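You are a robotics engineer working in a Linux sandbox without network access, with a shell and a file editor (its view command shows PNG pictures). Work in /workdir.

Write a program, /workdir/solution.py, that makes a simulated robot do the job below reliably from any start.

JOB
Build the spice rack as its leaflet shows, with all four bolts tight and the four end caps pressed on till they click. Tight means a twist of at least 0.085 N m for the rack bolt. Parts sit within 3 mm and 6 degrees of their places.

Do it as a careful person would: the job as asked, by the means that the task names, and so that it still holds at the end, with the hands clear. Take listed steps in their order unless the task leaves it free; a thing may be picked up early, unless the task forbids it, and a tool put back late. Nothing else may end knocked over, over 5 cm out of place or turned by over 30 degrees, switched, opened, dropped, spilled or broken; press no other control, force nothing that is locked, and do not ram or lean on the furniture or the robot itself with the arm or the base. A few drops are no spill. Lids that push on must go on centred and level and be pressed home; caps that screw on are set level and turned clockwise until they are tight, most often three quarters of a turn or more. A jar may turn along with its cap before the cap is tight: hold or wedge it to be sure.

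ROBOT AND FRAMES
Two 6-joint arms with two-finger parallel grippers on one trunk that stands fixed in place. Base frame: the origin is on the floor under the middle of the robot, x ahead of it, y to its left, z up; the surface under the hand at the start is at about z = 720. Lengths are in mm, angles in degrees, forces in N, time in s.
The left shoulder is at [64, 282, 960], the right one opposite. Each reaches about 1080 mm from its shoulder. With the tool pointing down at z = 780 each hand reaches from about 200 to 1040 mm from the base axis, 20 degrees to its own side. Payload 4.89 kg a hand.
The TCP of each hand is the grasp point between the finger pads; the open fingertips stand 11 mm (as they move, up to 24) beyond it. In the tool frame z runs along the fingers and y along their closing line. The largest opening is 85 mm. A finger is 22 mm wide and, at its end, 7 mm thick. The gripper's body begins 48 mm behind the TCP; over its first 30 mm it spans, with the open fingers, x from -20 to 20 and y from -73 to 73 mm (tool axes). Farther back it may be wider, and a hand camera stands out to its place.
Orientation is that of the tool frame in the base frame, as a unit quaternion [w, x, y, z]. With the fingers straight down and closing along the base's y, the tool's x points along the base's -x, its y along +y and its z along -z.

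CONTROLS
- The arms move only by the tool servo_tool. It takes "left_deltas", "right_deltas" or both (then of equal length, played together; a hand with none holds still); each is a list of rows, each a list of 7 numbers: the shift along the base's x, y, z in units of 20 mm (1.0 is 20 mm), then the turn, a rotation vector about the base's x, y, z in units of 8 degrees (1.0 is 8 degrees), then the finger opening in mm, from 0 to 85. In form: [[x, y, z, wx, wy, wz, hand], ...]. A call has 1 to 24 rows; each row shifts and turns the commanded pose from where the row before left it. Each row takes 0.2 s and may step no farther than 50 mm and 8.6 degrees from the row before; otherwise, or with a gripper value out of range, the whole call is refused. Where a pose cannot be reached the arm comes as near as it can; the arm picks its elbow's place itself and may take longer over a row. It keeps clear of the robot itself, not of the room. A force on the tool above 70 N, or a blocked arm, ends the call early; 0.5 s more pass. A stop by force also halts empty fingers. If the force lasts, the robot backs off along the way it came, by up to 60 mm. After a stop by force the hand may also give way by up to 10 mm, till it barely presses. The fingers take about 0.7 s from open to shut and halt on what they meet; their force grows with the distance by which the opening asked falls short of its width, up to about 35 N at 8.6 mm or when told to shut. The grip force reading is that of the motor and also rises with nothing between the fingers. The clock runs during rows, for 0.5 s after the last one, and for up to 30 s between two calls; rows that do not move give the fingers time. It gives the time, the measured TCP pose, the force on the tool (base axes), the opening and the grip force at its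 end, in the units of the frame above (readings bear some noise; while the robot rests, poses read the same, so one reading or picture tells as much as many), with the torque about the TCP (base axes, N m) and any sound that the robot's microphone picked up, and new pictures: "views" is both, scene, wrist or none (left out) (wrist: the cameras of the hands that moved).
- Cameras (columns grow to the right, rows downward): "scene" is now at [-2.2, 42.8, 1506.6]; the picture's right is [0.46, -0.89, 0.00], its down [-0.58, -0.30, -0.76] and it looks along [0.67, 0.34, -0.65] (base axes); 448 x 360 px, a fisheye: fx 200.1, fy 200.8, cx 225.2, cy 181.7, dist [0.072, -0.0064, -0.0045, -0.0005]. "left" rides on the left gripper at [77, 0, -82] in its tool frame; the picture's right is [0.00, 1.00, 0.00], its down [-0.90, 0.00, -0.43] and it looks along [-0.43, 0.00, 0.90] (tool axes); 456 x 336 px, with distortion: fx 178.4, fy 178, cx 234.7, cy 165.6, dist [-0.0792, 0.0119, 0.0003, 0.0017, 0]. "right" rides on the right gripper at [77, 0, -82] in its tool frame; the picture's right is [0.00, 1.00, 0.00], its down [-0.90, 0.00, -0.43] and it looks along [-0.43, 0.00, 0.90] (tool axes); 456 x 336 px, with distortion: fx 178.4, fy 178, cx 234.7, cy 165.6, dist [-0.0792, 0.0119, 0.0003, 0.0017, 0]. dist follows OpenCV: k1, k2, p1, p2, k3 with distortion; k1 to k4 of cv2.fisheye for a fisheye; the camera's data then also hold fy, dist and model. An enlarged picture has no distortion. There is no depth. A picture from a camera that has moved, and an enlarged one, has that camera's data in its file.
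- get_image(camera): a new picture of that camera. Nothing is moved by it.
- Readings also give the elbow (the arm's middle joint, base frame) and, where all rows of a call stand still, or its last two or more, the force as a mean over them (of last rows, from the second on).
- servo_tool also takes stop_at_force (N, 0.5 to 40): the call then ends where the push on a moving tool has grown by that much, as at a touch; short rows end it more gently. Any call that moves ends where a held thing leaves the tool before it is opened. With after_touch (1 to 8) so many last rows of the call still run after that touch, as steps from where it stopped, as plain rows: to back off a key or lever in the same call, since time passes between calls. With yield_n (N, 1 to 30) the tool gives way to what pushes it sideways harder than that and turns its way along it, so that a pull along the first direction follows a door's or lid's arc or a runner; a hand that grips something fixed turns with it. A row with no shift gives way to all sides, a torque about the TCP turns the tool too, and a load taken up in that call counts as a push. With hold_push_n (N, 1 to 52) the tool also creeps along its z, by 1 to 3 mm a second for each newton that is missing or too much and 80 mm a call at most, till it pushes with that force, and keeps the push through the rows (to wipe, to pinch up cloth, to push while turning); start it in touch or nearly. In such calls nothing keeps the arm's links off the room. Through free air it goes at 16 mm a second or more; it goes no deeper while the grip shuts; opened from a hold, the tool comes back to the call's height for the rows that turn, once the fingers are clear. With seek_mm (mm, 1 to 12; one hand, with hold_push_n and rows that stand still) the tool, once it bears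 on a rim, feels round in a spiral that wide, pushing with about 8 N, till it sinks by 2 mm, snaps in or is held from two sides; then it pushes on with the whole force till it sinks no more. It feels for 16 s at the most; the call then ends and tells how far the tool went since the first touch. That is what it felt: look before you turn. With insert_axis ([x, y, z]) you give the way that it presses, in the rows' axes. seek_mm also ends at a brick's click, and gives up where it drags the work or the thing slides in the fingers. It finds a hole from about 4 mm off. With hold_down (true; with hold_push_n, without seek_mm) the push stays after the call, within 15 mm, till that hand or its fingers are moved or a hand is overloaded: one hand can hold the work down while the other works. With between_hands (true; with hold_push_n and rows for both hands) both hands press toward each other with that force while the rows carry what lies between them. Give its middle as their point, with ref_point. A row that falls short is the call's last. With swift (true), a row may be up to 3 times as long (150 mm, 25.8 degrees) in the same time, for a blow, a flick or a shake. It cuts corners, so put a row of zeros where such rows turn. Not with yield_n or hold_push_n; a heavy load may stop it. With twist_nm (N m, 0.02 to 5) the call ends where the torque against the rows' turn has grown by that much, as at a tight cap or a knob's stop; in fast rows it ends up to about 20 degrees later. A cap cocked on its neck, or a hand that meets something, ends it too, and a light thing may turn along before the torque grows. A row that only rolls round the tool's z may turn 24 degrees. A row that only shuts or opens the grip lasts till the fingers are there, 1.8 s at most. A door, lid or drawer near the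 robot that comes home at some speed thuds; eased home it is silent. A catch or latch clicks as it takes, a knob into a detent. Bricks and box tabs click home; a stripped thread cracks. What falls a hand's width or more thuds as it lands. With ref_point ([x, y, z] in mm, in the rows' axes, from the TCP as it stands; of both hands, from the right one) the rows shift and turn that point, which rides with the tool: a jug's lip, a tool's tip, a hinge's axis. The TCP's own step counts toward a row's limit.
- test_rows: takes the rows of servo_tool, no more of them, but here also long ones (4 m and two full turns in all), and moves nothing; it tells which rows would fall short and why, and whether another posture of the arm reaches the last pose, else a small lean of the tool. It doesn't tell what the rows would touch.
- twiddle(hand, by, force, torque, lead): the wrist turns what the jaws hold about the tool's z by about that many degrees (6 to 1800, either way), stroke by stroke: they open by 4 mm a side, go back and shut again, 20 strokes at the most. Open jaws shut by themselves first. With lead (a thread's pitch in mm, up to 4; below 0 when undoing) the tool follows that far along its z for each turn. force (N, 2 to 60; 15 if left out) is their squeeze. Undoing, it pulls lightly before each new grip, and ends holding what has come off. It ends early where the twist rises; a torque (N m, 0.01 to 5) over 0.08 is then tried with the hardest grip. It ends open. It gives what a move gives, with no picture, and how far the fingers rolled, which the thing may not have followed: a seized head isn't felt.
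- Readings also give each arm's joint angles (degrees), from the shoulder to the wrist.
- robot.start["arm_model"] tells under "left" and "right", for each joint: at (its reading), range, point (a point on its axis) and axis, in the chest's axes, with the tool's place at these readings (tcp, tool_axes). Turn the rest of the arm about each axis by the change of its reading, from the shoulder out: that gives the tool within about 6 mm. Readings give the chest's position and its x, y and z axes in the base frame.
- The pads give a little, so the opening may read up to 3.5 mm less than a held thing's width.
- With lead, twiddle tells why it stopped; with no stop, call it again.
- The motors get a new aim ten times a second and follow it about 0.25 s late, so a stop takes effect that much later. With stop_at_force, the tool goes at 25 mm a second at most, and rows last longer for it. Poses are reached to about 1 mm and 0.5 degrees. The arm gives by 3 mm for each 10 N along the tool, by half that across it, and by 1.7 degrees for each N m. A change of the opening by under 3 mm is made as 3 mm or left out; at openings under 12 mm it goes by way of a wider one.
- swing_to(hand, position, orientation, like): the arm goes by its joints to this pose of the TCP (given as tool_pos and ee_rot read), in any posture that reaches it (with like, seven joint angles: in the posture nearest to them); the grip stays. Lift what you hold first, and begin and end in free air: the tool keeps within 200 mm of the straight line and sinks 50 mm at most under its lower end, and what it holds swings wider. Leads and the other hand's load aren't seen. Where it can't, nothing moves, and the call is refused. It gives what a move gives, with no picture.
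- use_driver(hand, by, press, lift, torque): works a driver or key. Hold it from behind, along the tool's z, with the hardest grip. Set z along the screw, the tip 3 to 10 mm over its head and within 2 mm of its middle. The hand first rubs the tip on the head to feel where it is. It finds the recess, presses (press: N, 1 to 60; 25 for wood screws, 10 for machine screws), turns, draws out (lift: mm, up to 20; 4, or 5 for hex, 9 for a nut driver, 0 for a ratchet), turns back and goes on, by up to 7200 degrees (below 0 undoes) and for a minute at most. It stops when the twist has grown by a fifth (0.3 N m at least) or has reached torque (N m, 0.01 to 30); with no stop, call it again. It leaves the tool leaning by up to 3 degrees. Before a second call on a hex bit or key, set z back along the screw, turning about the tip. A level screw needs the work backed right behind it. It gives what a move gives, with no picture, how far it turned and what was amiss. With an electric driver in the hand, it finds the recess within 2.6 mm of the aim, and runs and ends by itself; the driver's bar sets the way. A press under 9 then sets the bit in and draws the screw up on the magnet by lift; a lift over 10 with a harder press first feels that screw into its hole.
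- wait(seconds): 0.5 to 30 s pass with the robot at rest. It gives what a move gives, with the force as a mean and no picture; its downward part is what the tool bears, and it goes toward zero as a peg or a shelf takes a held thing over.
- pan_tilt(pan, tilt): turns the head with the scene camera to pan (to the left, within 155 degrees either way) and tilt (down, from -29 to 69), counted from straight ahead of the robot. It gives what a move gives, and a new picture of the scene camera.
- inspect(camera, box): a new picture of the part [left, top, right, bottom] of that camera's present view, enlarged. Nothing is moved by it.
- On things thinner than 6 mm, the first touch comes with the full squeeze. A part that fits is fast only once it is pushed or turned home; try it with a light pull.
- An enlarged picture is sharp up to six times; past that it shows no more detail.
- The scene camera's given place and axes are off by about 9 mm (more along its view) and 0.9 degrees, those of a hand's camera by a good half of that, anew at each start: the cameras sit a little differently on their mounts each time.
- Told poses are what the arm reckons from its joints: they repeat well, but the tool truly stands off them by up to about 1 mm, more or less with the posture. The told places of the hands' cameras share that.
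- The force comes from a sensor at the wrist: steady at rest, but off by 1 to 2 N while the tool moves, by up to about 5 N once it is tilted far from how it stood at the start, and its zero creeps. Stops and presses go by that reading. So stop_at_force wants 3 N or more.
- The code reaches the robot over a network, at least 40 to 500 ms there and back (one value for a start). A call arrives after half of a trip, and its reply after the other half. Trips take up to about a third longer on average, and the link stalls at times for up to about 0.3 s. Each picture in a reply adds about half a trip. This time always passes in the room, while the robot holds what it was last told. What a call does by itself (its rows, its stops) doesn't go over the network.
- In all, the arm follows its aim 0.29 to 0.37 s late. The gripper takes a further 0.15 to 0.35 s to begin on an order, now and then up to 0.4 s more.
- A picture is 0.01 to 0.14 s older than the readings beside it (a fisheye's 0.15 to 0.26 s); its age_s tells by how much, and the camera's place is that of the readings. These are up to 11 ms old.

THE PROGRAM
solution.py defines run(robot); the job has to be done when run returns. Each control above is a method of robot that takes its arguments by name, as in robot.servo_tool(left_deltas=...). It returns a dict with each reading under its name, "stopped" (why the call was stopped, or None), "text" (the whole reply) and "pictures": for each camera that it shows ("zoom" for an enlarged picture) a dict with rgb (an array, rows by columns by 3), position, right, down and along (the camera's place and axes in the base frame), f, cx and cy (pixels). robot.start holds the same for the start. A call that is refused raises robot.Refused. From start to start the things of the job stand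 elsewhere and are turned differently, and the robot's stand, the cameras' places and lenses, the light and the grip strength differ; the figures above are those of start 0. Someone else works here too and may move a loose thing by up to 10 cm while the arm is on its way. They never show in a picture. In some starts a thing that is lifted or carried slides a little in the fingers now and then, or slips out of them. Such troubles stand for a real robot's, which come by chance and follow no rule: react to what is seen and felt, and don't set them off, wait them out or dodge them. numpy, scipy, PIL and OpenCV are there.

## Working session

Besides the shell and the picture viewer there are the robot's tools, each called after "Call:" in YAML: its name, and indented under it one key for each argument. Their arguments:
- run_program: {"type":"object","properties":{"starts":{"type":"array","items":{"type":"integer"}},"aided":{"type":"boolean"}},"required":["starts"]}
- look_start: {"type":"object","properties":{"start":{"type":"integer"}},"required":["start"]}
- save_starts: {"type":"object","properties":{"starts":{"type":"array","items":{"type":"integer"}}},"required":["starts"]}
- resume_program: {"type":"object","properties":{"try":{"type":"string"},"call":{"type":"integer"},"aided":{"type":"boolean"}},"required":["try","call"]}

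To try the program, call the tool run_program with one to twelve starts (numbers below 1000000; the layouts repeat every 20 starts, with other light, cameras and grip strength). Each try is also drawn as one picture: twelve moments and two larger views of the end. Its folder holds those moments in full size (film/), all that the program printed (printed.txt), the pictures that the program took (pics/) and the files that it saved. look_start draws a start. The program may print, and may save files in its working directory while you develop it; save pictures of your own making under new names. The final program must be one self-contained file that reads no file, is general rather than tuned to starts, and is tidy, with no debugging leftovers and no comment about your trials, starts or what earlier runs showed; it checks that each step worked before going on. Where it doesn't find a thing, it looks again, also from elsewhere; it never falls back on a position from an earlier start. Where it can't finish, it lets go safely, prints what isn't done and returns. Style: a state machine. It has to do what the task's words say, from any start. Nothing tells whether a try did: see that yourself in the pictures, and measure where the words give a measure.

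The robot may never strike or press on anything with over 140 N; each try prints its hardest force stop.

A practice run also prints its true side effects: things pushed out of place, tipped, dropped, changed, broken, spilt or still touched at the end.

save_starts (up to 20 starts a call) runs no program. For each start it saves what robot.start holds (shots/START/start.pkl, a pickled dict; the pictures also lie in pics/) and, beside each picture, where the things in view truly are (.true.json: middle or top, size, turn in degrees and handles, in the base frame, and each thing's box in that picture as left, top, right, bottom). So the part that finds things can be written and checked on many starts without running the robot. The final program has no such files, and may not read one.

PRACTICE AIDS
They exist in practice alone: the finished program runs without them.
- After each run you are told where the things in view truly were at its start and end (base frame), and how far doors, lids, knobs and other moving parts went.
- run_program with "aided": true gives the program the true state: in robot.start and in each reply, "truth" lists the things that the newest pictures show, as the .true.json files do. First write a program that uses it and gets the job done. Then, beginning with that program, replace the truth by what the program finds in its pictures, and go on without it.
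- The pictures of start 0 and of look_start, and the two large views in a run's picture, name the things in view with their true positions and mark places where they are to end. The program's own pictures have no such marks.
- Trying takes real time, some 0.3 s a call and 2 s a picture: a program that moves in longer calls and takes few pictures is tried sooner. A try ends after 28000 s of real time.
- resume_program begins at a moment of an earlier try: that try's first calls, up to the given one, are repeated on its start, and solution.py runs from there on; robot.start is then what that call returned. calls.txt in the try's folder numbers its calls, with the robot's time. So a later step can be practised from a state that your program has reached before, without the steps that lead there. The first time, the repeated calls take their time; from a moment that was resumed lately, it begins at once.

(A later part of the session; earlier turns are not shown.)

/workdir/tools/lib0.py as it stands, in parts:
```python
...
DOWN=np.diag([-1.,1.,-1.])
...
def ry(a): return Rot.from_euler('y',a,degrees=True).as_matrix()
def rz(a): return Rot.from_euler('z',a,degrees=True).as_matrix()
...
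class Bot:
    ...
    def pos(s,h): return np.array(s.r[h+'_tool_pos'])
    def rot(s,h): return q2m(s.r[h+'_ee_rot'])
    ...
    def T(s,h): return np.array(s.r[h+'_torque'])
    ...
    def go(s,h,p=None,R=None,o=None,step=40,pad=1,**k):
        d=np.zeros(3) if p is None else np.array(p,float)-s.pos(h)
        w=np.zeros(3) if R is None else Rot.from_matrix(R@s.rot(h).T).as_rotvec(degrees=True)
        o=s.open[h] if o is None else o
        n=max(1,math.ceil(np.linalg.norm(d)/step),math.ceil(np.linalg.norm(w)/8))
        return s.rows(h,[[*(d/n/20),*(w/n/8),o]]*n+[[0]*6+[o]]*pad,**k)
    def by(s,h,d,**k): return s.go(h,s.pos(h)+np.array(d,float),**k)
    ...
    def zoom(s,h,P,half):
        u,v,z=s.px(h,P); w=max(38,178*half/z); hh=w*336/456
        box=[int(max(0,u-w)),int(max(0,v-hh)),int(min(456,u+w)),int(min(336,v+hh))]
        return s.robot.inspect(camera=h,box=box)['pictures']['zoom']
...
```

```bash
cd /workdir; cat runs/006_start0/printed.txt | awk '{k=$0; sub(/^[^ ]+ [^ ]+ /,"",k); print}' | cut -c1-110
```

```text
0 0.20 [699.8  80.  900.4] [0.   0.   0.11] [17.3, 36.7, 0.0, 77.2, 113.9, 90.0, 17.4]
0 0.40 [699.8  80.  900.3] [0.   0.   0.11] [17.3, 36.7, 0.0, 77.2, 113.9, 90.0, 17.4]
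0 0.60 [699.8  79.9 900.4] [0.   0.   0.11] [17.3, 36.7, 0.0, 77.2, 113.9, 90.0, 17.4]
0 0.80 [699.8  80.  900.3] [0.   0.   0.11] [17.3, 36.7, 0.0, 77.2, 113.9, 90.0, 17.4]
0 1.00 [700.9  80.6 900.1] [0.   0.   0.11] [17.3, 36.7, 0.0, 77.1, 113.8, 90.0, 17.3]
0 1.20 [700.9  80.5 900.2] [0.   0.   0.11] [17.3, 36.7, 0.0, 77.1, 113.8, 90.0, 17.3]
0 1.40 [701.1  79.7 900.2] [0.   0.   0.11] [17.3, 36.8, 0.0, 76.9, 113.7, 90.0, 17.4]
0 1.60 [701.1  79.7 900.1] [0.   0.   0.11] [17.3, 36.8, 0.0, 76.9, 113.8, 90.0, 17.4]
0 1.80 [701.1  79.7 900.1] [0.   0.   0.11] [17.3, 36.8, 0.0, 76.9, 113.7, 90.0, 17.4]
0 2.00 [701.9  80.1 900.3] [0.   0.   0.11] [17.3, 36.9, 0.0, 76.8, 113.7, 90.0, 17.3]
0 2.20 [701.9  80.1 900.3] [0.   0.   0.11] [17.3, 36.9, 0.0, 76.8, 113.7, 90.0, 17.3]
0 2.40 [701.9  80.1 900.2] [0.   0.   0.11] [17.3, 36.9, 0.0, 76.8, 113.7, 90.0, 17.3]
0 2.60 [701.9  80.1 900.3] [0.   0.   0.11] [17.3, 36.9, 0.0, 76.8, 113.7, 90.0, 17.3]
0 2.80 [701.9  80.1 900.3] [0.   0.   0.11] [17.3, 36.9, 0.0, 76.8, 113.7, 90.0, 17.3]
0 2.60 [701.9  80.1 900.3] [0.   0.   0.11] [17.3, 36.9, 0.0, 76.8, 113.7, 90.0, 17.3]
0 2.40 [701.9  80.1 900.3] [0.   0.   0.11] [17.3, 36.9, 0.0, 76.8, 113.7, 90.0, 17.3]
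0 2.20 [701.9  80.1 900.2] [0.   0.   0.11] [17.3, 36.9, 0.0, 76.8, 113.7, 90.0, 17.3]
0 2.00 [701.9  80.1 900.3] [0.   0.   0.11] [17.3, 36.9, 0.0, 76.8, 113.7, 90.0, 17.3]
0 1.80 [701.9  80.1 900.3] [0.   0.   0.11] [17.3, 36.9, 0.0, 76.8, 113.7, 90.0, 17.3]
0 1.60 [701.2  79.6 900.4] [0.   0.   0.11] [17.3, 36.8, 0.0, 76.9, 113.8, 90.0, 17.4]
0 1.40 [701.2  79.6 900.3] [0.   0.   0.11] [17.3, 36.8, 0.0, 76.9, 113.7, 90.0, 17.4]
0 1.20 [701.2  79.6 900.4] [0.   0.   0.11] [17.3, 36.8, 0.0, 76.9, 113.7, 90.0, 17.4]
0 1.00 [701.2  79.6 900.4] [0.   0.   0.11] [17.3, 36.8, 0.0, 76.9, 113.8, 90.0, 17.4]
0 0.80 [701.2  79.6 900.3] [0.   0.   0.11] [17.3, 36.8, 0.0, 76.9, 113.7, 90.0, 17.4]
0 0.60 [701.2  79.6 900.3] [0.   0.   0.11] [17.3, 36.8, 0.0, 76.9, 113.7, 90.0, 17.4]
0 0.40 [700.2  79.  900.2] [0.   0.   0.11] [17.4, 36.7, 0.0, 77.1, 113.8, 90.0, 17.4]
0 0.20 [700.2  79.  900.2] [0.   0.   0.11] [17.4, 36.7, 0.0, 77.1, 113.8, 90.0, 17.4]
0 0.00 [700.   80.2 900.1] [0.   0.   0.11] [17.3, 36.6, 0.0, 77.3, 113.9, 90.0, 17.4]
1 0.20 [699.9  80.1 900.1] [0.   0.   0.11] [17.3, 36.6, 0.0, 77.2, 113.9, 90.0, 17.4]
1 0.40 [699.9  80.1 900.1] [0.   0.   0.11] [17.3, 36.6, 0.0, 77.2, 113.9, 90.0, 17.4]
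1 0.60 [699.9  80.1 900.1] [0.   0.   0.11] [17.3, 36.6, 0.0, 77.2, 113.9, 90.0, 17.4]
1 0.80 [699.9  80.1 900.1] [0.   0.   0.11] [17.3, 36.6, 0.0, 77.2, 113.9, 90.0, 17.4]
1 1.00 [699.9  80.1 900.1] [0.   0.   0.11] [17.3, 36.6, 0.0, 77.2, 113.9, 90.0, 17.4]
1 1.20 [699.4  81.2 900.4] [0.   0.   0.11] [17.3, 36.5, 0.0, 77.4, 114.0, 90.0, 17.3]
1 1.40 [699.4  81.1 900.4] [0.   0.   0.11] [17.3, 36.5, 0.0, 77.4, 114.0, 90.0, 17.3]
1 1.60 [700.3  81.3 900.2] [0.   0.   0.11] [17.2, 36.6, 0.0, 77.3, 113.9, 90.0, 17.3]
1 1.80 [700.3  81.3 900.3] [0.   0.   0.11] [17.2, 36.6, 0.0, 77.3, 113.9, 90.0, 17.3]
1 2.00 [700.3  81.3 900.3] [0.   0.   0.11] [17.2, 36.6, 0.0, 77.3, 113.9, 90.0, 17.3]
1 2.20 [700.   82.4 900.2] [0.   0.   0.11] [17.2, 36.5, 0.0, 77.5, 114.0, 90.0, 17.2]
1 2.40 [700.   82.2 900.1] [0.   0.   0.11] [17.2, 36.5, 0.0, 77.4, 114.0, 90.0, 17.2]
1 2.60 [700.   82.2 900.1] [0.   0.   0.11] [17.2, 36.5, 0.0, 77.4, 114.0, 90.0, 17.2]
1 2.80 [700.   82.2 900.1] [0.   0.   0.11] [17.2, 36.5, 0.0, 77.4, 114.0, 90.0, 17.2]
1 2.60 [700.   82.2 900.1] [0.   0.   0.11] [17.2, 36.5, 0.0, 77.4, 114.0, 90.0, 17.2]
1 2.40 [700.   82.2 900.1] [0.   0.   0.11] [17.2, 36.5, 0.0, 77.4, 114.0, 90.0, 17.2]
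1 2.20 [700.   82.2 900.1] [0.   0.   0.11] [17.2, 36.5, 0.0, 77.4, 114.0, 90.0, 17.2]
1 2.00 [700.   82.2 900.1] [0.   0.   0.11] [17.2, 36.5, 0.0, 77.4, 114.0, 90.0, 17.2]
1 1.80 [700.   82.2 900.1] [0.   0.   0.11] [17.2, 36.5, 0.0, 77.4, 114.0, 90.0, 17.2]
1 1.60 [700.3  81.2 900.3] [0.   0.   0.11] [17.2, 36.6, 0.0, 77.3, 113.9, 90.0, 17.3]
1 1.40 [700.3  81.2 900.3] [0.   0.   0.11] [17.2, 36.6, 0.0, 77.3, 113.9, 90.0, 17.3]
1 1.20 [700.3  81.2 900.3] [0.   0.   0.11] [17.2, 36.6, 0.0, 77.3, 113.9, 90.0, 17.3]
1 1.00 [700.3  81.2 900.3] [0.   0.   0.11] [17.2, 36.6, 0.0, 77.3, 113.9, 90.0, 17.3]
1 0.80 [699.3  80.7 900. ] [0.   0.   0.11] [17.3, 36.6, 0.0, 77.4, 114.0, 90.0, 17.3]
1 0.60 [699.3  80.8 900. ] [0.   0.   0.11] [17.3, 36.6, 0.0, 77.4, 113.9, 90.0, 17.3]
1 0.40 [699.7  79.9 900.2] [0.   0.   0.11] [17.3, 36.7, 0.0, 77.2, 113.9, 90.0, 17.4]
1 0.20 [699.7  79.9 900.2] [0.   0.   0.11] [17.3, 36.7, 0.0, 77.2, 113.9, 90.0, 17.4]
1 0.00 [699.7  79.9 900.2] [0.   0.   0.11] [17.3, 36.7, 0.0, 77.2, 113.9, 90.0, 17.4]
5 0.10 [699.7  79.9 900.2] [0.   0.   0.11] [17.3, 36.7, 0.0, 77.2, 113.9, 90.0, 17.4]
5 0.20 [699.7  79.9 900.2] [0.   0.   0.11] [17.3, 36.7, 0.0, 77.2, 113.9, 90.0, 17.4]
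5 0.30 [699.7  79.9 900.2] [0.   0.   0.11] [17.3, 36.7, 0.0, 77.2, 113.9, 90.0, 17.4]
5 0.40 [699.7  79.9 900.2] [0.   0.   0.11] [17.3, 36.7, 0.0, 77.2, 113.9, 90.0, 17.4]
5 0.50 [699.7  79.9 900.2] [0.   0.   0.57] [17.3, 36.7, 0.0, 77.2, 113.9, 90.0, 17.9]
5 0.60 [699.7  79.9 900.2] [0.   0.   0.57] [17.3, 36.7, 0.0, 77.2, 113.9, 90.0, 17.9]
5 0.70 [699.7  79.9 900.2] [0.   0.   0.57] [17.3, 36.7, 0.0, 77.2, 113.9, 90.0, 17.9]
5 0.80 [699.7  79.9 900.2] [0.   0.   0.57] [17.3, 36.7, 0.0, 77.2, 113.9, 90.0, 17.9]
5 0.90 [699.7  79.9 900.2] [0.   0.   0.57] [17.3, 36.7, 0.0, 77.2, 113.9, 90.0, 17.9]
5 1.00 [699.7  79.9 900.2] [0.   0.   1.15] [17.3, 36.7, 0.0, 77.2, 113.9, 90.0, 18.4]
5 1.10 [699.7  79.9 900.2] [0.   0.   1.15] [17.3, 36.7, 0.0, 77.2, 113.9, 90.0, 18.4]
5 1.20 [699.7  79.9 900.2] [0.   0.   1.15] [17.3, 36.7, 0.0, 77.2, 113.9, 90.0, 18.4]
5 1.30 [699.7  79.9 900.2] [0.   0.   1.15] [17.3, 36.7, 0.0, 77.2, 113.9, 90.0, 18.4]
5 1.40 [699.7  79.9 900.2] [0.   0.   1.15] [17.3, 36.7, 0.0, 77.2, 113.9, 90.0, 18.4]
5 1.30 [699.7  79.9 900.2] [0.   0.   1.15] [17.3, 36.7, 0.0, 77.2, 113.9, 90.0, 18.4]
5 1.20 [699.7  79.9 900.2] [0.   0.   1.15] [17.3, 36.7, 0.0, 77.2, 113.9, 90.0, 18.4]
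5 1.10 [699.7  79.9 900.2] [0.   0.   1.15] [17.3, 36.7, 0.0, 77.2, 113.9, 90.0, 18.4]
5 1.00 [699.7  79.9 900.2] [0.   0.   1.15] [17.3, 36.7, 0.0, 77.2, 113.9, 90.0, 18.4]
5 0.90 [699.7  79.9 900.2] [0.   0.   1.15] [17.3, 36.7, 0.0, 77.2, 113.9, 90.0, 18.4]
5 0.80 [699.7  79.9 900.2] [0.   0.   0.46] [17.3, 36.7, 0.0, 77.2, 113.9, 90.0, 17.9]
5 0.70 [699.7  79.9 900.2] [0.   0.   0.57] [17.3, 36.7, 0.0, 77.2, 113.9, 90.0, 17.9]
5 0.60 [699.7  79.9 900.2] [0.   0.   0.57] [17.3, 36.7, 0.0, 77.2, 113.9, 90.0, 17.9]
5 0.50 [699.7  79.9 900.2] [0.   0.   0.57] [17.3, 36.7, 0.0, 77.2, 113.9, 90.0, 17.9]
5 0.40 [699.7  79.9 900.2] [0.   0.   0.57] [17.3, 36.7, 0.0, 77.2, 113.9, 90.0, 17.9]
5 0.30 [699.7  79.9 900.2] [0.   0.   0.11] [17.3, 36.7, 0.0, 77.2, 113.9, 90.0, 17.4]
5 0.20 [699.7  79.9 900.2] [0.   0.   0.11] [17.3, 36.7, 0.0, 77.2, 113.9, 90.0, 17.4]
5 0.10 [699.7  79.9 900.2] [0.   0.   0.11] [17.3, 36.7, 0.0, 77.2, 113.9, 90.0, 17.4]
5 0.00 [699.7  79.9 900.2] [0.   0.   0.11] [17.3, 36.7, 0.0, 77.2, 113.9, 90.0, 17.4]
[5, 0, 0] 0.00 [700.   80.1 900.3] [0.   0.   0.11] [17.3, 36.7, 0.0, 77.2, 113.8, 90.0, 17.4]
[-5, 0, 0] 0.00 [699.3  79.8 900.3] [0.   0.   0.11] [17.4, 36.6, 0.0, 77.3, 113.9, 90.0, 17.4]
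[0, 5, 0] 0.00 [699.6  80.  900.2] [0.   0.   0.11] [17.3, 36.6, 0.0, 77.2, 113.9, 90.0, 17.4]
[0, -5, 0] 0.00 [699.5  79.7 900.3] [0.   0.   0.11] [17.3, 36.6, 0.0, 77.2, 113.9, 90.0, 17.4]
[0, 0, 5] 0.00 [699.5  79.8 900.2] [0.   0.   0.11] [17.4, 36.6, 0.0, 77.2, 113.9, 90.0, 17.4]
[0, 0, -5] 0.00 [699.5  79.8 899.7] [0.   0.   0.11] [17.4, 36.7, 0.0, 77.3, 113.9, 90.0, 17.4]
[5, 0, 0] 0.00 [699.5  79.6 899.9] [0.   0.   0.11] [17.4, 36.7, 0.0, 77.3, 113.9, 90.0, 17.4]
[-5, 0, 0] 0.00 [699.9  79.5 900.1] [0.   0.   0.11] [17.4, 36.7, 0.0, 77.1, 113.8, 90.0, 17.4]
[0, 5, 0] 0.00 [699.6  80.1 900.1] [0.   0.   0.11] [17.3, 36.6, 0.0, 77.3, 113.9, 90.0, 17.4]
[0, -5, 0] 0.00 [699.5  79.8 900.1] [0.   0.   0.11] [17.3, 36.6, 0.0, 77.3, 113.9, 90.0, 17.4]
[0, 0, 5] 0.00 [699.4  79.8 900.4] [0.   0.   0.11] [17.4, 36.6, 0.0, 77.3, 113.9, 90.0, 17.4]
[0, 0, -5] 0.00 [699.5  79.8 900.1] [0.   0.   0.11] [17.3, 36.7, 0.0, 77.2, 113.9, 90.0, 17.4]
[5, 0, 0] 0.00 [699.5  79.8 900.2] [0.   0.   0.11] [17.3, 36.6, 0.0, 77.3, 113.9, 90.0, 17.4]
[-5, 0, 0] 0.00 [699.7  79.7 900.2] [0.   0.   0.11] [17.4, 36.7, 0.0, 77.2, 113.8, 90.0, 17.4]
[0, 5, 0] 0.00 [699.4  79.9 900.3] [0.   0.   0.11] [17.3, 36.6, 0.0, 77.2, 113.9, 90.0, 17.4]
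[0, -5, 0] 0.00 [699.9  79.4 900.3] [0.   0.   0.11] [17.4, 36.7, 0.0, 77.1, 113.8, 90.0, 17.4]
[0, 0, 5] 0.00 [700.   79.3 900.6] [0.   0.   0.11] [17.4, 36.7, 0.0, 77.1, 113.8, 90.0, 17.4]
[0, 0, -5] 0.00 [699.8  79.4 899.7] [0.   0.   0.11] [17.4, 36.7, 0.0, 77.2, 113.9, 90.0, 17.4]
```

```bash
cd /workdir && cat > /tmp/body.py <<'EOF'
def run(robot):
    b=Bot(robot)
    u=[t for t in robot.start['truth'] if t['name']=='upper shelf'][0]['centre']
    O=np.array([u[0]+140,u[1],0.])
    data=[]
    def shot(h,tag,P,zs,raw=True):
        if raw:
            r=robot.get_image(camera=h); data.append((h,tag,'raw',r['pictures'][h],b.pos(h),b.rot(h)))
        for Q,half in zs:
            data.append((h,tag,'zoom',b.zoom(h,O+Q,half),b.pos(h),b.rot(h)))
    def view(h,tag,P,z,yaw,zs,tilt=0,back=0,raw=True):
        R=rz(yaw)@ry(tilt)@DOWN
        p=O+[P[0],P[1],z]+rz(yaw)@[back,0,0]
        if abs(b.pos(h)[2]-z)>1 and b.pos(h)[2]<z: b.go(h,[*b.pos(h)[:2],z])
        b.go(h,[p[0],p[1],b.pos(h)[2]],R); b.go(h,p,R,pad=2)
        shot(h,tag,P,zs,raw)
    b.go('right',[550,-450,1050])
    for yaw in (0,90,-90):
        view('left','base',[-30,0],960,yaw,[([-30,0,750],190)],back=20)
    for yaw in (-90,0,90):
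        view('left','slats',[-93,295],960,yaw,[([-93,295,755],170)],back=20)
    for yaw in (90,0):
        view('left','frames',[72,305],970,yaw,[([72,305,850],110)],back=20)
    view('left','slats',[-140,295],1060,0,[([-93,295,755],200)])
    view('left','slats',[-100,295],850,0,[])
    b.by('left',[0,0,150]); b.go('left',[550,450,1050])
    for yaw in (0,90,-90):
        view('right','base',[-30,0],960,yaw,[([-30,0,750],190)],back=20)
    view('right','base',[0,-100],850,-90,[([0,-115,755],80)],back=50,raw=False)
    view('right','base',[0,-100],850,0,[([0,-115,755],90)],back=40,raw=False)
    view('right','shelf',[-140,-100],850,0,[([-140,-115,755],70)],back=40,raw=False)
    view('right','shelf',[-140,-100],850,90,[([-140,-115,755],70)],back=-30,raw=False)
    for yaw in (90,0,-90):
        view('right','caps',[-90,-320],900,yaw,[([-90,-320,755],130)],back=20)
    view('right','rods',[-20,-220],960,0,[([-20,-220,755],220)],back=30)
    view('right','key',[70,-335],960,0,[([70,-335,835],70)],back=30,raw=False)
    pickle.dump((O,data),open('data.pkl','wb'))
EOF
cat tools/lib0.py /tmp/body.py > solution.py
```

```text
(no output)
```

Call:
run_program:
  starts: [0,7]
  aided: true

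```text
start 0: the program ran to its end; ended at 138 s after 89 calls; force stops 0; side effects: none; picture: runs/007_start0/film.png
truly, at the start (base frame, mm): bamboo slat middle [545.0, 375.0, 748.0], turned -90.0 degrees; bamboo slat middle [581.0, 375.0, 748.0], turned -90.0 degrees; bamboo slat middle [617.0, 375.0, 748.0], turned -90.0 degrees; bamboo slat middle [653.0, 375.0, 748.0], turned -90.0 degrees; bamboo slat middle [689.0, 375.0, 748.0], turned -90.0 degrees; side frame middle [782.0, 430.0, 815.0], turned -90.0 degrees; guard rod middle [690.0, -120.0, 754.0], turned 0.0 degrees; side frame middle [782.0, 340.0, 815.0], turned -90.0 degrees; guard rod middle [690.0, -160.0, 754.0], turned 0.0 degrees; upper shelf middle [570.0, 80.0, 755.0], turned -90.0 degrees; end cap middle [555.0, -222.0, 748.0], turned -90.0 degrees; end cap middle [603.0, -222.0, 748.0], turned -90.0 degrees; end cap middle [651.0, -222.0, 748.0], turned -90.0 degrees; end cap middle [699.0, -222.0, 748.0], turned -90.0 degrees; red hex key middle [780.0, -255.0, 787.0], turned 0.0 degrees; spice rack base middle [710.0, 80.0, 750.0], turned -90.0 degrees
truly, at the end (base frame, mm): bamboo slat middle [545.0, 375.0, 748.0], turned -90.0 degrees; bamboo slat middle [581.0, 375.0, 748.0], turned -90.0 degrees; bamboo slat middle [617.0, 375.0, 748.0], turned -90.0 degrees; bamboo slat middle [653.0, 375.0, 748.0], turned -90.0 degrees; bamboo slat middle [689.0, 375.0, 748.0], turned -90.0 degrees; side frame middle [782.0, 430.0, 815.0], turned -90.0 degrees; guard rod middle [690.0, -120.0, 754.0], turned 0.0 degrees; side frame middle [782.0, 340.0, 815.0], turned -90.0 degrees; guard rod middle [690.0, -160.0, 754.0], turned 0.0 degrees; upper shelf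 middle [570.0, 80.0, 755.0], turned -90.0 degrees; end cap middle [603.0, -222.0, 748.0], turned -90.0 degrees; rack bolt middle [620.0, -285.0, 749.0], turned -90.0 degrees; end cap middle [651.0, -222.0, 748.0], turned -90.0 degrees; rack bolt middle [655.0, -285.0, 749.0], turned -90.0 degrees; end cap middle [699.0, -222.0, 748.0], turned -90.0 degrees; red hex key middle [780.0, -255.0, 787.0], turned 0.0 degrees

start 7: the program ran to its end; ended at 113 s after 89 calls; force stops 0; side effects: none; picture: runs/007_start7/film.png
truly, at the start (base frame, mm): bamboo slat middle [445.0, 275.0, 748.0], turned -90.0 degrees; bamboo slat middle [481.0, 275.0, 748.0], turned -90.0 degrees; bamboo slat middle [517.0, 275.0, 748.0], turned -90.0 degrees; bamboo slat middle [553.0, 275.0, 748.0], turned -90.0 degrees; bamboo slat middle [589.0, 275.0, 748.0], turned -90.0 degrees; side frame middle [682.0, 330.0, 815.0], turned -90.0 degrees; guard rod middle [590.0, -220.0, 754.0], turned 0.0 degrees; side frame middle [682.0, 240.0, 815.0], turned -90.0 degrees; guard rod middle [590.0, -260.0, 754.0], turned 0.0 degrees; upper shelf middle [470.0, -20.0, 755.0], turned -90.0 degrees; rack bolt middle [450.0, -385.0, 749.0], turned -90.0 degrees; end cap middle [455.0, -322.0, 748.0], turned -90.0 degrees; rack bolt middle [485.0, -385.0, 749.0], turned -90.0 degrees; end cap middle [503.0, -322.0, 748.0], turned -90.0 degrees; rack bolt middle [520.0, -385.0, 749.0], turned -90.0 degrees; end cap middle [551.0, -322.0, 748.0], turned -90.0 degrees
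truly, at the end (base frame, mm): bamboo slat middle [445.0, 275.0, 748.0], turned -90.0 degrees; bamboo slat middle [481.0, 275.0, 748.0], turned -90.0 degrees; bamboo slat middle [517.0, 275.0, 748.0], turned -90.0 degrees; bamboo slat middle [553.0, 275.0, 748.0], turned -90.0 degrees; bamboo slat middle [589.0, 275.0, 748.0], turned -90.0 degrees; side frame middle [682.0, 330.0, 815.0], turned -90.0 degrees; guard rod middle [590.0, -220.0, 754.0], turned 0.0 degrees; side frame middle [682.0, 240.0, 815.0], turned -90.0 degrees; guard rod middle [590.0, -260.0, 754.0], turned 0.0 degrees; upper shelf middle [470.0, -20.0, 755.0], turned -90.0 degrees; rack bolt middle [520.0, -385.0, 749.0], turned -90.0 degrees; end cap middle [551.0, -322.0, 748.0], turned -90.0 degrees; rack bolt middle [555.0, -385.0, 749.0], turned -90.0 degrees; end cap middle [599.0, -322.0, 748.0], turned -90.0 degrees; red hex key middle [680.0, -355.0, 787.0], turned 0.0 degrees; spice rack base middle [610.0, -20.0, 750.0], turned -90.0 degrees
```

```bash
cd /workdir; ls runs/007_start0; cat > tools/vis0.py <<'EOF'
import numpy as np, cv2, pickle
np.set_printoptions(precision=2,suppress=True,linewidth=200)
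def project(p,P):
    d=np.asarray(P,float)-p['position']
    z=d@p['along']; x=d@p['right']/z; y=d@p['down']/z
    if p.get('model')=='radial':
        k1,k2,p1,p2,_=p['dist']; r2=x*x+y*y; k=1+k1*r2+k2*r2*r2
        x,y=x*k+2*p1*x*y+p2*(r2+2*x*x), y*k+p1*(r2+2*y*y)+2*p2*x*y
    return np.stack([p['cx']+p['f']*x,p['cy']+p.get('fy',p['f'])*y],-1)
def ortho(p,c,z,hx,hy,s):
    """rows: -x, columns: -y"""
    xs=c[0]+hx-np.arange(int(2*hx*s))/s; ys=c[1]+hy-np.arange(int(2*hy*s))/s
    X,Y=np.meshgrid(xs,ys,indexing='ij')
    uv=project(p,np.stack([X,Y,np.full_like(X,z)],-1)).astype(np.float32)
    return cv2.remap(p['rgb'],uv[...,0],uv[...,1],cv2.INTER_CUBIC)
EOF
python3 - <<'EOF'
import sys; sys.path.insert(0,'tools')
from vis0 import *
O,D=pickle.load(open('runs/007_start7/data.pkl','rb'))
ims=[]
for i,d in enumerate(D):
    im=np.zeros((336,456,3),np.uint8); r=d[3]['rgb']; im[:r.shape[0],:r.shape[1]]=r[:336]
    im=cv2.resize(im,None,fx=.66,fy=.66,interpolation=cv2.INTER_AREA)
    cv2.putText(im,'%d %s %s'%(i,d[0],d[1]),(3,14),0,.5,(255,255,0)); ims.append(im)
while len(ims)%6: ims.append(ims[0]*0)
W=np.vstack([np.hstack(ims[i:i+6]) for i in range(0,len(ims),6)])
cv2.imwrite('/tmp/m.png',W[...,::-1]); print(W.shape)
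EOF
```

```text
calls.txt
data.pkl
film
film.png
pics
printed.txt
solution.py
(1554, 1806, 3)
```

View /tmp/m.png

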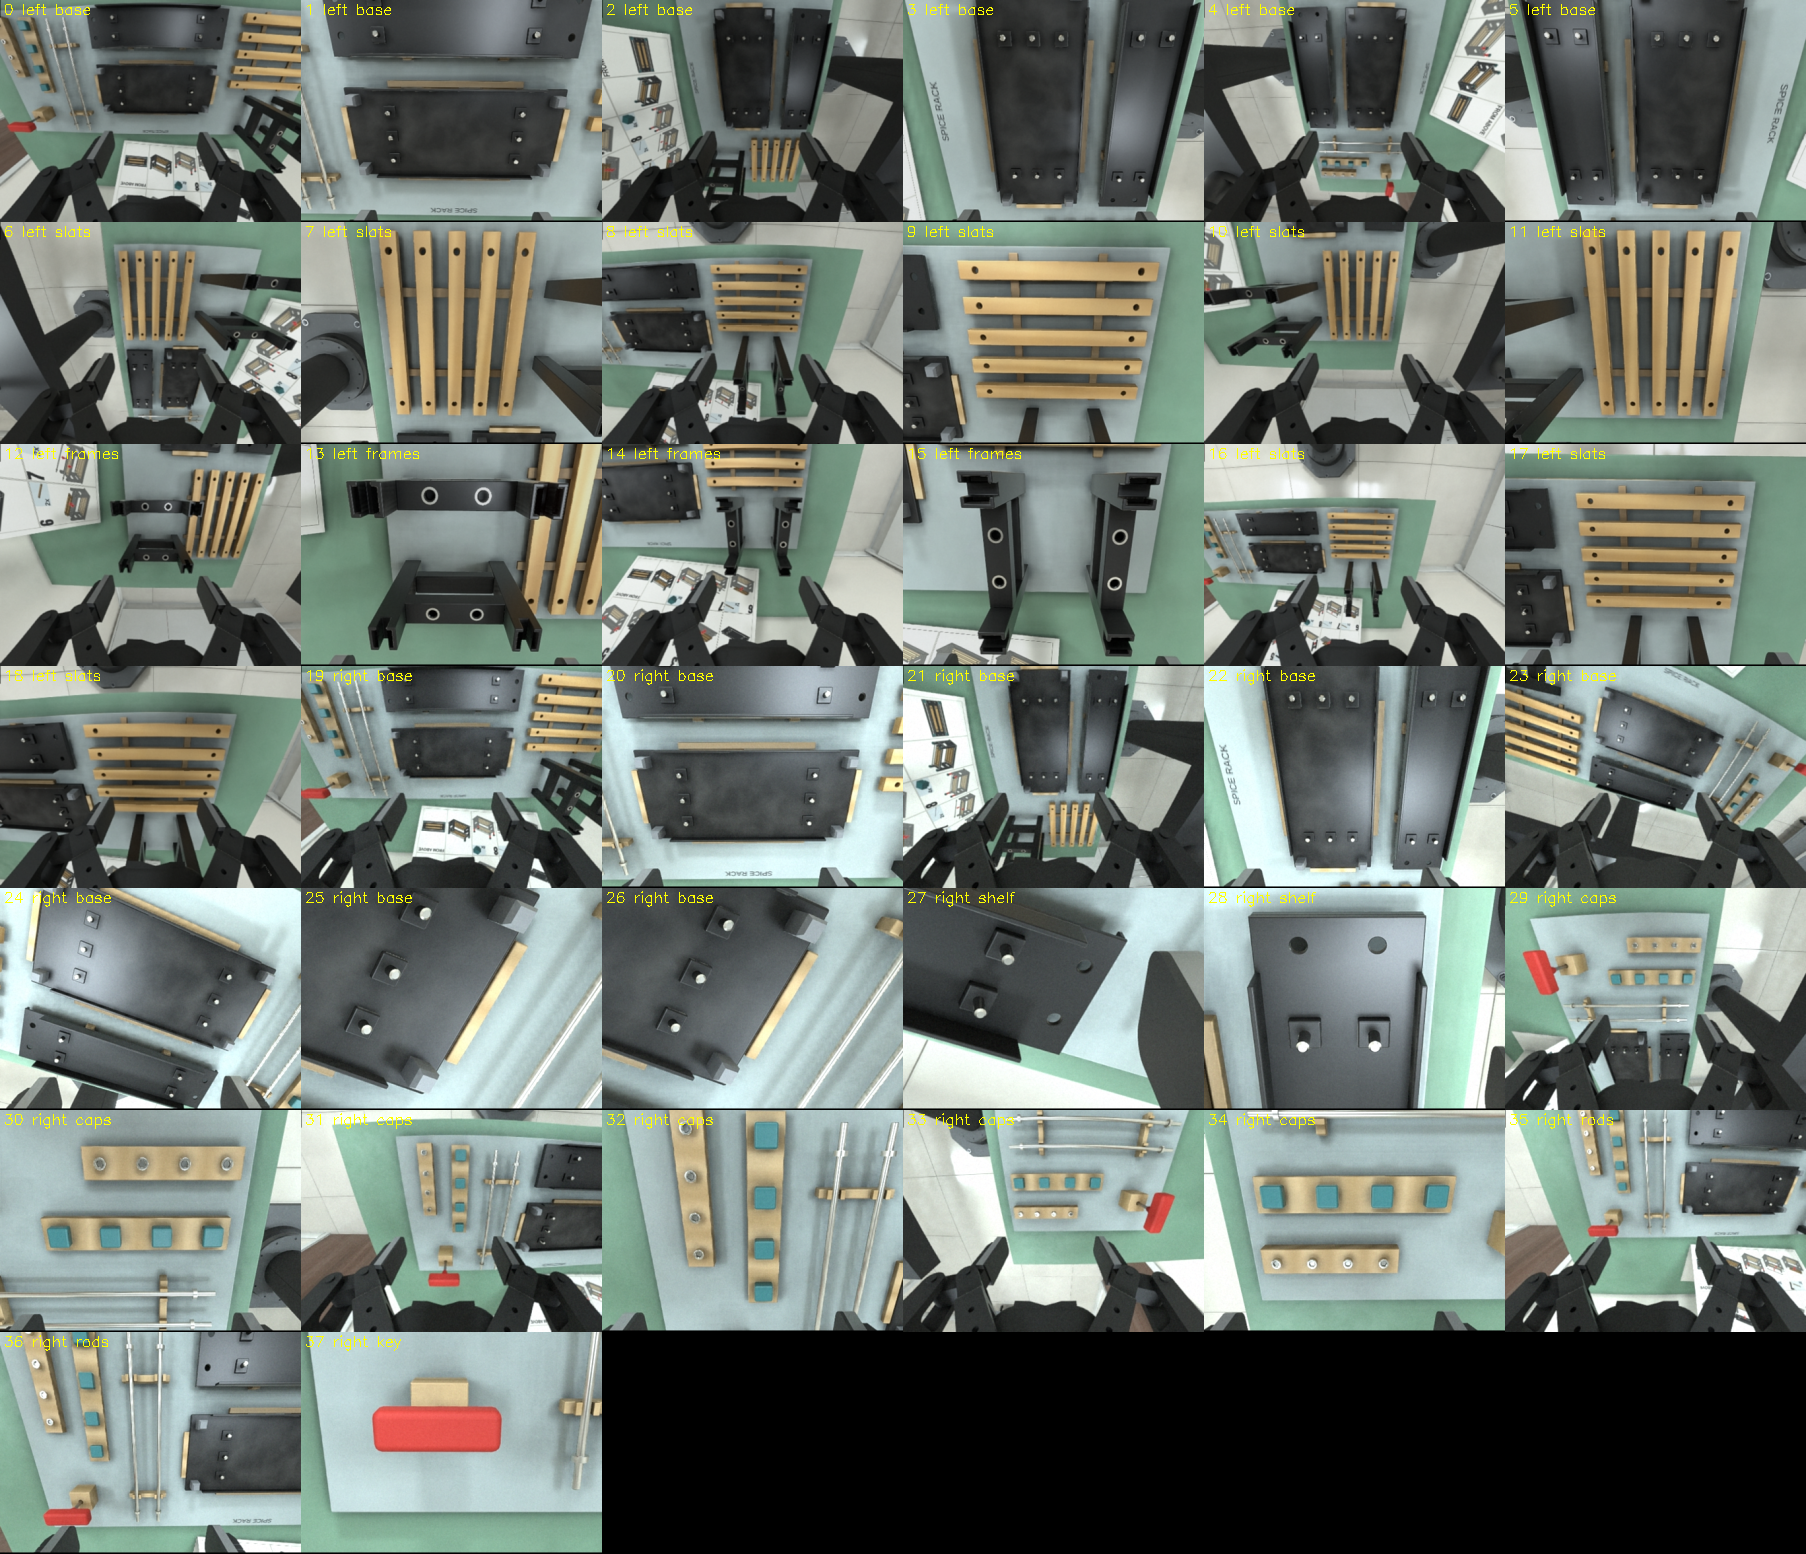

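```bash
cd /workdir && cat > tools/ba0.py <<'EOF'
import sys; sys.path.insert(0,'tools')
from vis0 import *
from scipy.optimize import least_squares
from scipy.spatial.transform import Rotation as Rot
from scipy import ndimage as ndi
def corr(p,c):
    q=dict(p); A=np.stack([p['right'],p['down'],p['along']],1)
    q['position']=p['position']+A@c[:3]; A=A@Rot.from_rotvec(c[3:6],degrees=True).as_matrix()
    q['right'],q['down'],q['along']=A.T
    if len(c)>6:
        q['f']=p['f']*(1+c[6]/100); q['fy']=p.get('fy',p['f'])*(1+c[6]/100)
    return q
def blob(p,P,kind,rng):
    s=5
    h=rng+9
    uv=project(p,P)
    H,W=p['rgb'].shape[:2]
    if not(12<uv[0]<W-12 and 12<uv[1]<H-12): return None
    if p.get('model') and uv[1]>205: return None
    im=ortho(p,P,P[2],h,h,s).astype(np.float32)
    g=np.sqrt(im.mean(2)+5)
    yy,xx=np.mgrid[-8*s:8*s+1,-8*s:8*s+1]/s; r=np.hypot(xx,yy)
    if kind=='hole': T=np.where(r<3.5,-1.,0)/(r<3.5).sum()+((r>4)&(r<6.5))/((r>4)&(r<6.5)).sum()
    if kind=='pin': T=(r<2.8)/(r<2.8).sum()-((r>3.2)&(r<5))/((r>3.2)&(r<5)).sum()
    if kind=='ring': a=(r>3.6)&(r<5.2); b=(r<3)|((r>5.8)&(r<7.5)); T=a/a.sum()-b/b.sum()
    S=cv2.matchTemplate(g,T.astype(np.float32),cv2.TM_CCORR)
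    i,j=np.unravel_index(S.argmax(),S.shape)
    if min(i,j)<1 or max(i,j)>S.shape[0]-2: return None
    di=(S[i-1,j]-S[i+1,j])/(2*(S[i-1,j]-2*S[i,j]+S[i+1,j])); dj=(S[i,j-1]-S[i,j+1])/(2*(S[i,j-1]-2*S[i,j]+S[i,j+1]))
    Q=np.array([P[0]+h-(i+di)/s-8,P[1]+h-(j+dj)/s-8,P[2]])
    return project(p,Q),S[i,j]
def run(f,hand,kinds=('raw','zoom'),fs=True):
    O,D=pickle.load(open(f,'rb'))
    F=[]
    for x in range(5):
        for y in(-92,92): F.append(('hole',[-165+36*x,295+y,755],'slats'))
    for x in(-34,0,34):
        for y in(-92,92): F.append(('pin',[x,y,760],'base'))
    for x in(-18,18):
        for y in(-92,92): F.append(('pin',[x-140,y,765],'base shelf'))
    for x in(-20,20):
        for y in(260,350): F.append(('ring',[72+x,y,850],'frames'))
    X=np.array([O+f[1] for f in F]); c=np.zeros(7)
    for it,rng in enumerate((13,4,2)):
        obs=[]
        for i,d in enumerate(D):
            if d[0]!=hand or d[2] not in kinds: continue
            q=corr(d[3],c)
            for k,f in enumerate(F):
                if d[1] in f[2]:
                    m=blob(q,X[k],f[0],rng)
                    if m and m[1]>1.: obs.append((i,k,m[0]))
        X0=np.array([O+f[1] for f in F])
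        def res(v):
            c=v[:7]; X=v[7:].reshape(-1,3); Q={i:corr(D[i][3],c) for i in set(o[0] for o in obs)}
            r=[(project(Q[i],X[k])-uv)*np.linalg.norm(X[k]-Q[i]['position'])/Q[i]['f'] for i,k,uv in obs]
            return np.concatenate([np.ravel(r),c[:3]/100,[c[6]*(0.01 if fs else 100)],(X-X0).ravel()*(.01 if it else .3)])
        s=least_squares(res,np.r_[c,X.ravel()],loss='soft_l1',f_scale=.3)
        c=s.x[:7]; X=s.x[7:].reshape(-1,3)
    r=s.fun[:2*len(obs)].reshape(-1,2)
    print(hand,kinds,'c',c,'rms',np.sqrt((r**2).mean()),len(obs))
    return c,X,O,F,obs,r,D
if __name__=='__main__':
  for f in('runs/007_start7/data.pkl','runs/007_start0/data.pkl'):
    for hand in('left','right'):
        run(f,hand,('raw',)); run(f,hand,('zoom',)); run(f,hand,('zoom',),False)
        c,X,O,F,obs,r,D=run(f,hand)
        if hand=='left':
            for k in range(0,len(F),2): print('  ',F[k][0],X[k]-O,X[k+1]-O)
        print('  per view',' '.join('%d:(%.2f,%.2f)'%(i,*r[[o[0]==i for o in obs]].mean(0)) for i in sorted(set(o[0] for o in obs))))
EOF
time python3 tools/ba0.py
```

```text
left ('raw',) c [-0.28 -0.51 -1.27 -0.21 -0.27 -0.49  0.43] rms 0.21497075406383015 86
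left ('zoom',) c [-0.11 -1.41  1.06 -0.12 -0.38 -0.48  0.27] rms 0.12215404474648364 76
left ('zoom',) c [-0.11 -1.05  0.99 -0.08 -0.38 -0.48  0.  ] rms 0.12297207066928964 76
left ('raw', 'zoom') c [-0.06 -0.47 -1.21 -0.13 -0.33 -0.57  0.52] rms 0.30899679412721787 162
   hole [-165.11  205.17  752.95] [-164.69  384.74  753.03]
   hole [-129.25  205.23  753.03] [-128.88  384.72  752.9 ]
   hole [-93.41 205.15 752.95] [-92.9  384.6  752.97]
   hole [-57.41 205.03 752.99] [-57.1  384.49 753.16]
   hole [-21.62 204.97 753.11] [-21.13 384.39 753.01]
   pin [-34.03 -89.78 754.97] [-33.61  90.12 755.07]
   pin [ -0.35 -89.7  754.91] [  0.11  89.65 756.38]
   pin [ 33.55 -89.48 755.86] [ 33.79  89.6  756.29]
   pin [-157.04  -89.56  764.16] [-156.6    90.33  764.81]
   pin [-122.7   -89.5   764.63] [-122.31   90.08  765.05]
   ring [ 53.58 260.38 855.86] [ 53.77 350.16 855.54]
   ring [ 89.47 260.31 855.67] [ 89.64 350.03 855.72]
  per view 0:(0.02,0.21) 1:(-0.26,-0.28) 2:(0.03,0.26) 3:(-0.06,-0.04) 4:(0.52,0.35) 5:(-0.19,-0.30) 6:(0.30,0.16) 7:(-0.04,-0.25) 8:(0.09,0.10) 9:(-0.45,-0.27) 10:(0.36,0.46) 11:(-0.07,-0.14) 12:(0.14,0.24) 13:(-0.25,-0.12) 14:(0.10,0.13) 15:(-0.19,-0.24) 16:(0.41,0.37) 17:(-0.34,-0.28) 18:(-0.03,0.11)
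right ('raw',) c [ 6.42  3.42 -6.93 -0.75  0.74 -0.22  2.46] rms 0.25440161241758175 29
right ('zoom',) c [ 6.12  9.62 -6.12 -0.13  0.57  0.44  0.07] rms 0.15854684499673502 38
right ('zoom',) c [ 6.12  9.73 -6.09 -0.13  0.56  0.44  0.  ] rms 0.15860034412907217 38
right ('raw', 'zoom') c [  6.6    9.45 -10.9   -0.33   0.48   0.47   1.28] rms 0.30108622291990667 67
  per view 19:(0.12,0.23) 20:(-0.15,-0.33) 21:(0.10,0.20) 22:(-0.09,-0.07) 23:(0.35,0.16) 24:(0.02,0.07) 25:(-0.30,-0.31) 26:(-0.15,-0.23) 27:(-0.04,-0.35) 28:(-0.03,-0.00)
left ('raw',) c [-5.49 -1.17 -9.49 -0.29 -0.48  0.23  0.53] rms 0.228132443895314 79
left ('zoom',) c [-5.48 -2.7  -5.26 -0.22 -0.57  0.3   0.31] rms 0.0879763957947457 74
left ('zoom',) c [-5.61 -2.86 -3.98 -0.21 -0.55  0.3   0.  ] rms 0.09535006416161115 74
left ('raw', 'zoom') c [-5.23 -1.21 -9.07 -0.21 -0.58  0.29  0.7 ] rms 0.31891993915540495 153
   hole [-165.23  206.34  755.97] [-165.2   385.53  756.02]
   hole [-129.35  206.27  755.71] [-129.26  385.47  756.07]
   hole [-93.48 206.17 755.51] [-93.37 385.38 756.12]
   hole [-57.58 206.2  755.41] [-57.65 385.32 756.2 ]
   hole [-21.67 206.22 755.38] [-21.67 385.39 756.16]
   pin [-34.15 -88.58 757.96] [-34.12  90.4  759.87]
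   pin [ -0.54 -88.57 757.83] [ -0.43  90.14 760.31]
   pin [ 33.25 -88.28 758.75] [ 33.29  90.38 759.76]
   pin [-156.28  -88.37  768.27] [-156.5    90.64  768.74]
   pin [-122.04  -88.36  768.44] [-122.48   90.82  768.5 ]
   ring [ 53.52 261.09 857.95] [ 53.69 350.89 858.05]
   ring [ 89.44 261.06 858.01] [ 89.58 350.71 858.27]
  per view 0:(0.17,0.41) 1:(-0.23,-0.29) 2:(0.04,0.10) 3:(-0.12,-0.21) 4:(0.16,0.31) 5:(-0.19,-0.05) 6:(0.37,0.47) 7:(-0.13,-0.16) 8:(0.23,0.22) 9:(-0.29,-0.17) 10:(0.29,0.15) 11:(-0.09,-0.31) 12:(0.19,0.31) 13:(-0.22,-0.24) 14:(0.18,0.19) 15:(-0.22,-0.23) 16:(0.54,0.37) 17:(-0.37,-0.24) 18:(0.22,0.12)
right ('raw',) c [-3.26 -3.56  0.94 -0.3   0.87 -2.22  1.37] rms 0.23141229990153345 30
right ('zoom',) c [-1.14 -1.9  -4.08 -0.07 -0.23  0.21  0.29] rms 0.1431957124369293 38
right ('zoom',) c [-1.14 -1.71 -3.89 -0.07 -0.23  0.2   0.  ] rms 0.14412242190167732 38
right ('raw', 'zoom') c [-1.16 -2.61 -4.69 -0.16 -0.2   0.23  0.9 ] rms 0.3221252344198831 68
  per view 19:(0.16,0.16) 20:(-0.24,-0.23) 21:(0.13,0.39) 22:(-0.08,-0.19) 23:(0.37,0.34) 24:(-0.17,-0.22) 25:(-0.28,-0.05) 26:(-0.02,0.03) 27:(0.34,0.18) 28:(-0.07,-0.55)
real	0m45.639s
user	1m15.977s
sys	0m1.335s
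```

```bash
cd /workdir && python3 - <<'EOF'
import re
s=open('tools/ba0.py').read()
s=s.replace("    return q\n","    q['cx']=p['cx']-.5; q['cy']=p['cy']-.5\n    return q\n",1)
s=s.replace("(-92,92)","(-90,90)").replace("for x in(-18,18)","for x in(-17,17)").replace("for x in(-20,20)","for x in(-18,18)").replace(",850],'frames'",",858],'frames'").replace("y,760]","y,759]").replace("y,765]","y,768]")
s=s.replace("(X-X0).ravel()*(.01 if it else .3)]","(X-X0).ravel()*(.01 if it else .3),[(X[:10,2].mean()-755)*3 if hand=='left' else (X[16:20,2].mean()-768)*3]]")
open('tools/ba0.py','w').write(s)
EOF
time python3 tools/ba0.py
```

```text
left ('raw',) c [-0.27  0.16 -2.54 -0.07 -0.43 -0.47  0.36] rms 0.19382244257161194 86
left ('zoom',) c [-0.22  0.45 -2.48 -0.05 -0.42 -0.53  0.  ] rms 0.12036148831933606 76
left ('zoom',) c [-0.22  0.45 -2.49 -0.05 -0.42 -0.53  0.  ] rms 0.12039153498747254 76
left ('raw', 'zoom') c [-0.26  0.1  -2.46 -0.08 -0.42 -0.5   0.31] rms 0.1941719309730015 162
   hole [-165.25  205.18  754.81] [-164.58  384.89  754.94]
   hole [-129.37  205.2   754.93] [-128.75  384.8   754.92]
   hole [-93.47 205.05 754.88] [-92.74 384.63 755.02]
   hole [-57.44 204.91 754.88] [-56.96 384.47 755.24]
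   hole [-21.63 204.83 755.12] [-21.08 384.3  755.26]
   pin [-34.2  -89.77 757.15] [-33.51  90.18 757.17]
   pin [ -0.45 -89.81 756.85] [  0.18  89.64 758.35]
   pin [ 33.54 -89.58 757.76] [ 33.9   89.5  758.68]
   pin [-157.06  -89.38  766.33] [-156.34   90.46  767.23]
   pin [-122.86  -89.41  766.59] [-122.29   90.3   766.9 ]
   ring [ 53.56 260.33 857.55] [ 53.85 350.14 857.39]
   ring [ 89.47 260.2  857.41] [ 89.72 349.96 857.57]
  per view 0:(-0.17,0.01) 1:(-0.08,-0.12) 2:(-0.19,0.05) 3:(0.11,0.16) 4:(0.28,0.11) 5:(-0.03,-0.13) 6:(0.08,-0.08) 7:(0.19,-0.04) 8:(-0.16,-0.10) 9:(-0.24,-0.02) 10:(0.07,0.22) 11:(0.08,0.07) 12:(0.02,0.03) 13:(-0.04,-0.00) 14:(-0.03,0.01) 15:(0.01,-0.03) 16:(0.04,-0.05) 17:(-0.00,0.01) 18:(-0.04,0.03)
right ('raw',) c [ 6.05  3.67 -6.21 -0.62  0.64 -0.11  1.95] rms 0.2576257109762215 29
right ('zoom',) c [ 5.71  6.2   1.4  -0.1   0.59  0.36 -0.28] rms 0.11871591005386906 38
right ('zoom',) c [ 5.74  6.02  0.78 -0.13  0.58  0.36 -0.  ] rms 0.12046574290918796 38
right ('raw', 'zoom') c [ 6.22  5.38 -0.7  -0.24  0.49  0.35  0.51] rms 0.2456238549966993 67
  per view 19:(-0.03,0.01) 20:(0.09,-0.19) 21:(-0.20,0.01) 22:(0.02,0.10) 23:(0.00,-0.13) 24:(0.07,0.16) 25:(-0.09,-0.13) 26:(-0.01,0.02) 27:(0.08,-0.04) 28:(-0.05,-0.03)
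left ('raw',) c [-5.5  -1.85 -8.14 -0.14 -0.63  0.23  0.61] rms 0.2127610792584208 79
left ('zoom',) c [-5.64 -2.1  -6.99 -0.19 -0.61  0.28  0.3 ] rms 0.09641956237701045 74
left ('zoom',) c [-5.77 -2.05 -6.18 -0.19 -0.59  0.28  0.  ] rms 0.10192951342645934 74
left ('raw', 'zoom') c [-5.49 -1.91 -7.83 -0.15 -0.64  0.26  0.58] rms 0.20257865568439473 153
   hole [-165.2   206.34  754.98] [-165.16  385.51  755.18]
   hole [-129.29  206.3   754.81] [-129.24  385.5   755.23]
   hole [-93.45 206.15 754.61] [-93.36 385.46 755.26]
   hole [-57.54 206.23 754.56] [-57.63 385.42 755.36]
   hole [-21.66 206.23 754.62] [-21.82 385.37 755.39]
   pin [-34.09 -88.51 757.05] [-34.19  90.4  759.08]
   pin [ -0.46 -88.63 756.55] [ -0.41  90.19 759.37]
   pin [ 33.29 -88.29 757.52] [ 33.32  90.39 759.02]
   pin [-156.09  -88.36  767.44] [-156.42   90.59  767.93]
   pin [-122.12  -88.43  767.25] [-122.45   90.58  767.84]
   ring [ 53.58 261.02 856.71] [ 53.69 350.84 856.93]
   ring [ 89.52 261.01 856.8 ] [ 89.58 350.69 857.18]
  per view 0:(-0.02,0.19) 1:(-0.04,-0.16) 2:(-0.21,-0.13) 3:(0.04,-0.03) 4:(-0.13,0.02) 5:(-0.07,0.09) 6:(-0.08,0.00) 7:(0.08,-0.03) 8:(0.03,-0.01) 9:(-0.04,0.06) 10:(0.02,-0.07) 11:(0.09,-0.07) 12:(0.04,0.09) 13:(-0.02,-0.12) 14:(0.03,0.05) 15:(-0.01,-0.03) 16:(0.11,-0.03) 17:(-0.09,0.06) 18:(0.20,0.08)
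right ('raw',) c [-3.52 -3.84  2.39 -0.16  0.68 -1.87  0.92] rms 0.2240160751510199 30
right ('zoom',) c [-1.02 -0.49 -6.21  0.03 -0.33  0.18  0.07] rms 0.1352571081459034 38
right ('zoom',) c [-1.02 -0.51 -6.05  0.03 -0.33  0.18  0.  ] rms 0.1356335560525284 38
right ('raw', 'zoom') c [-0.99 -0.64 -6.72  0.01 -0.34  0.17  0.36] rms 0.22462229551736326 68
  per view 19:(-0.05,-0.06) 20:(-0.05,-0.08) 21:(-0.11,0.17) 22:(0.09,-0.03) 23:(0.12,0.11) 24:(-0.01,-0.06) 25:(-0.09,-0.07) 26:(-0.03,0.01) 27:(0.42,0.17) 28:(0.01,-0.31)
real	0m37.666s
user	1m1.599s
sys	0m1.246s
```

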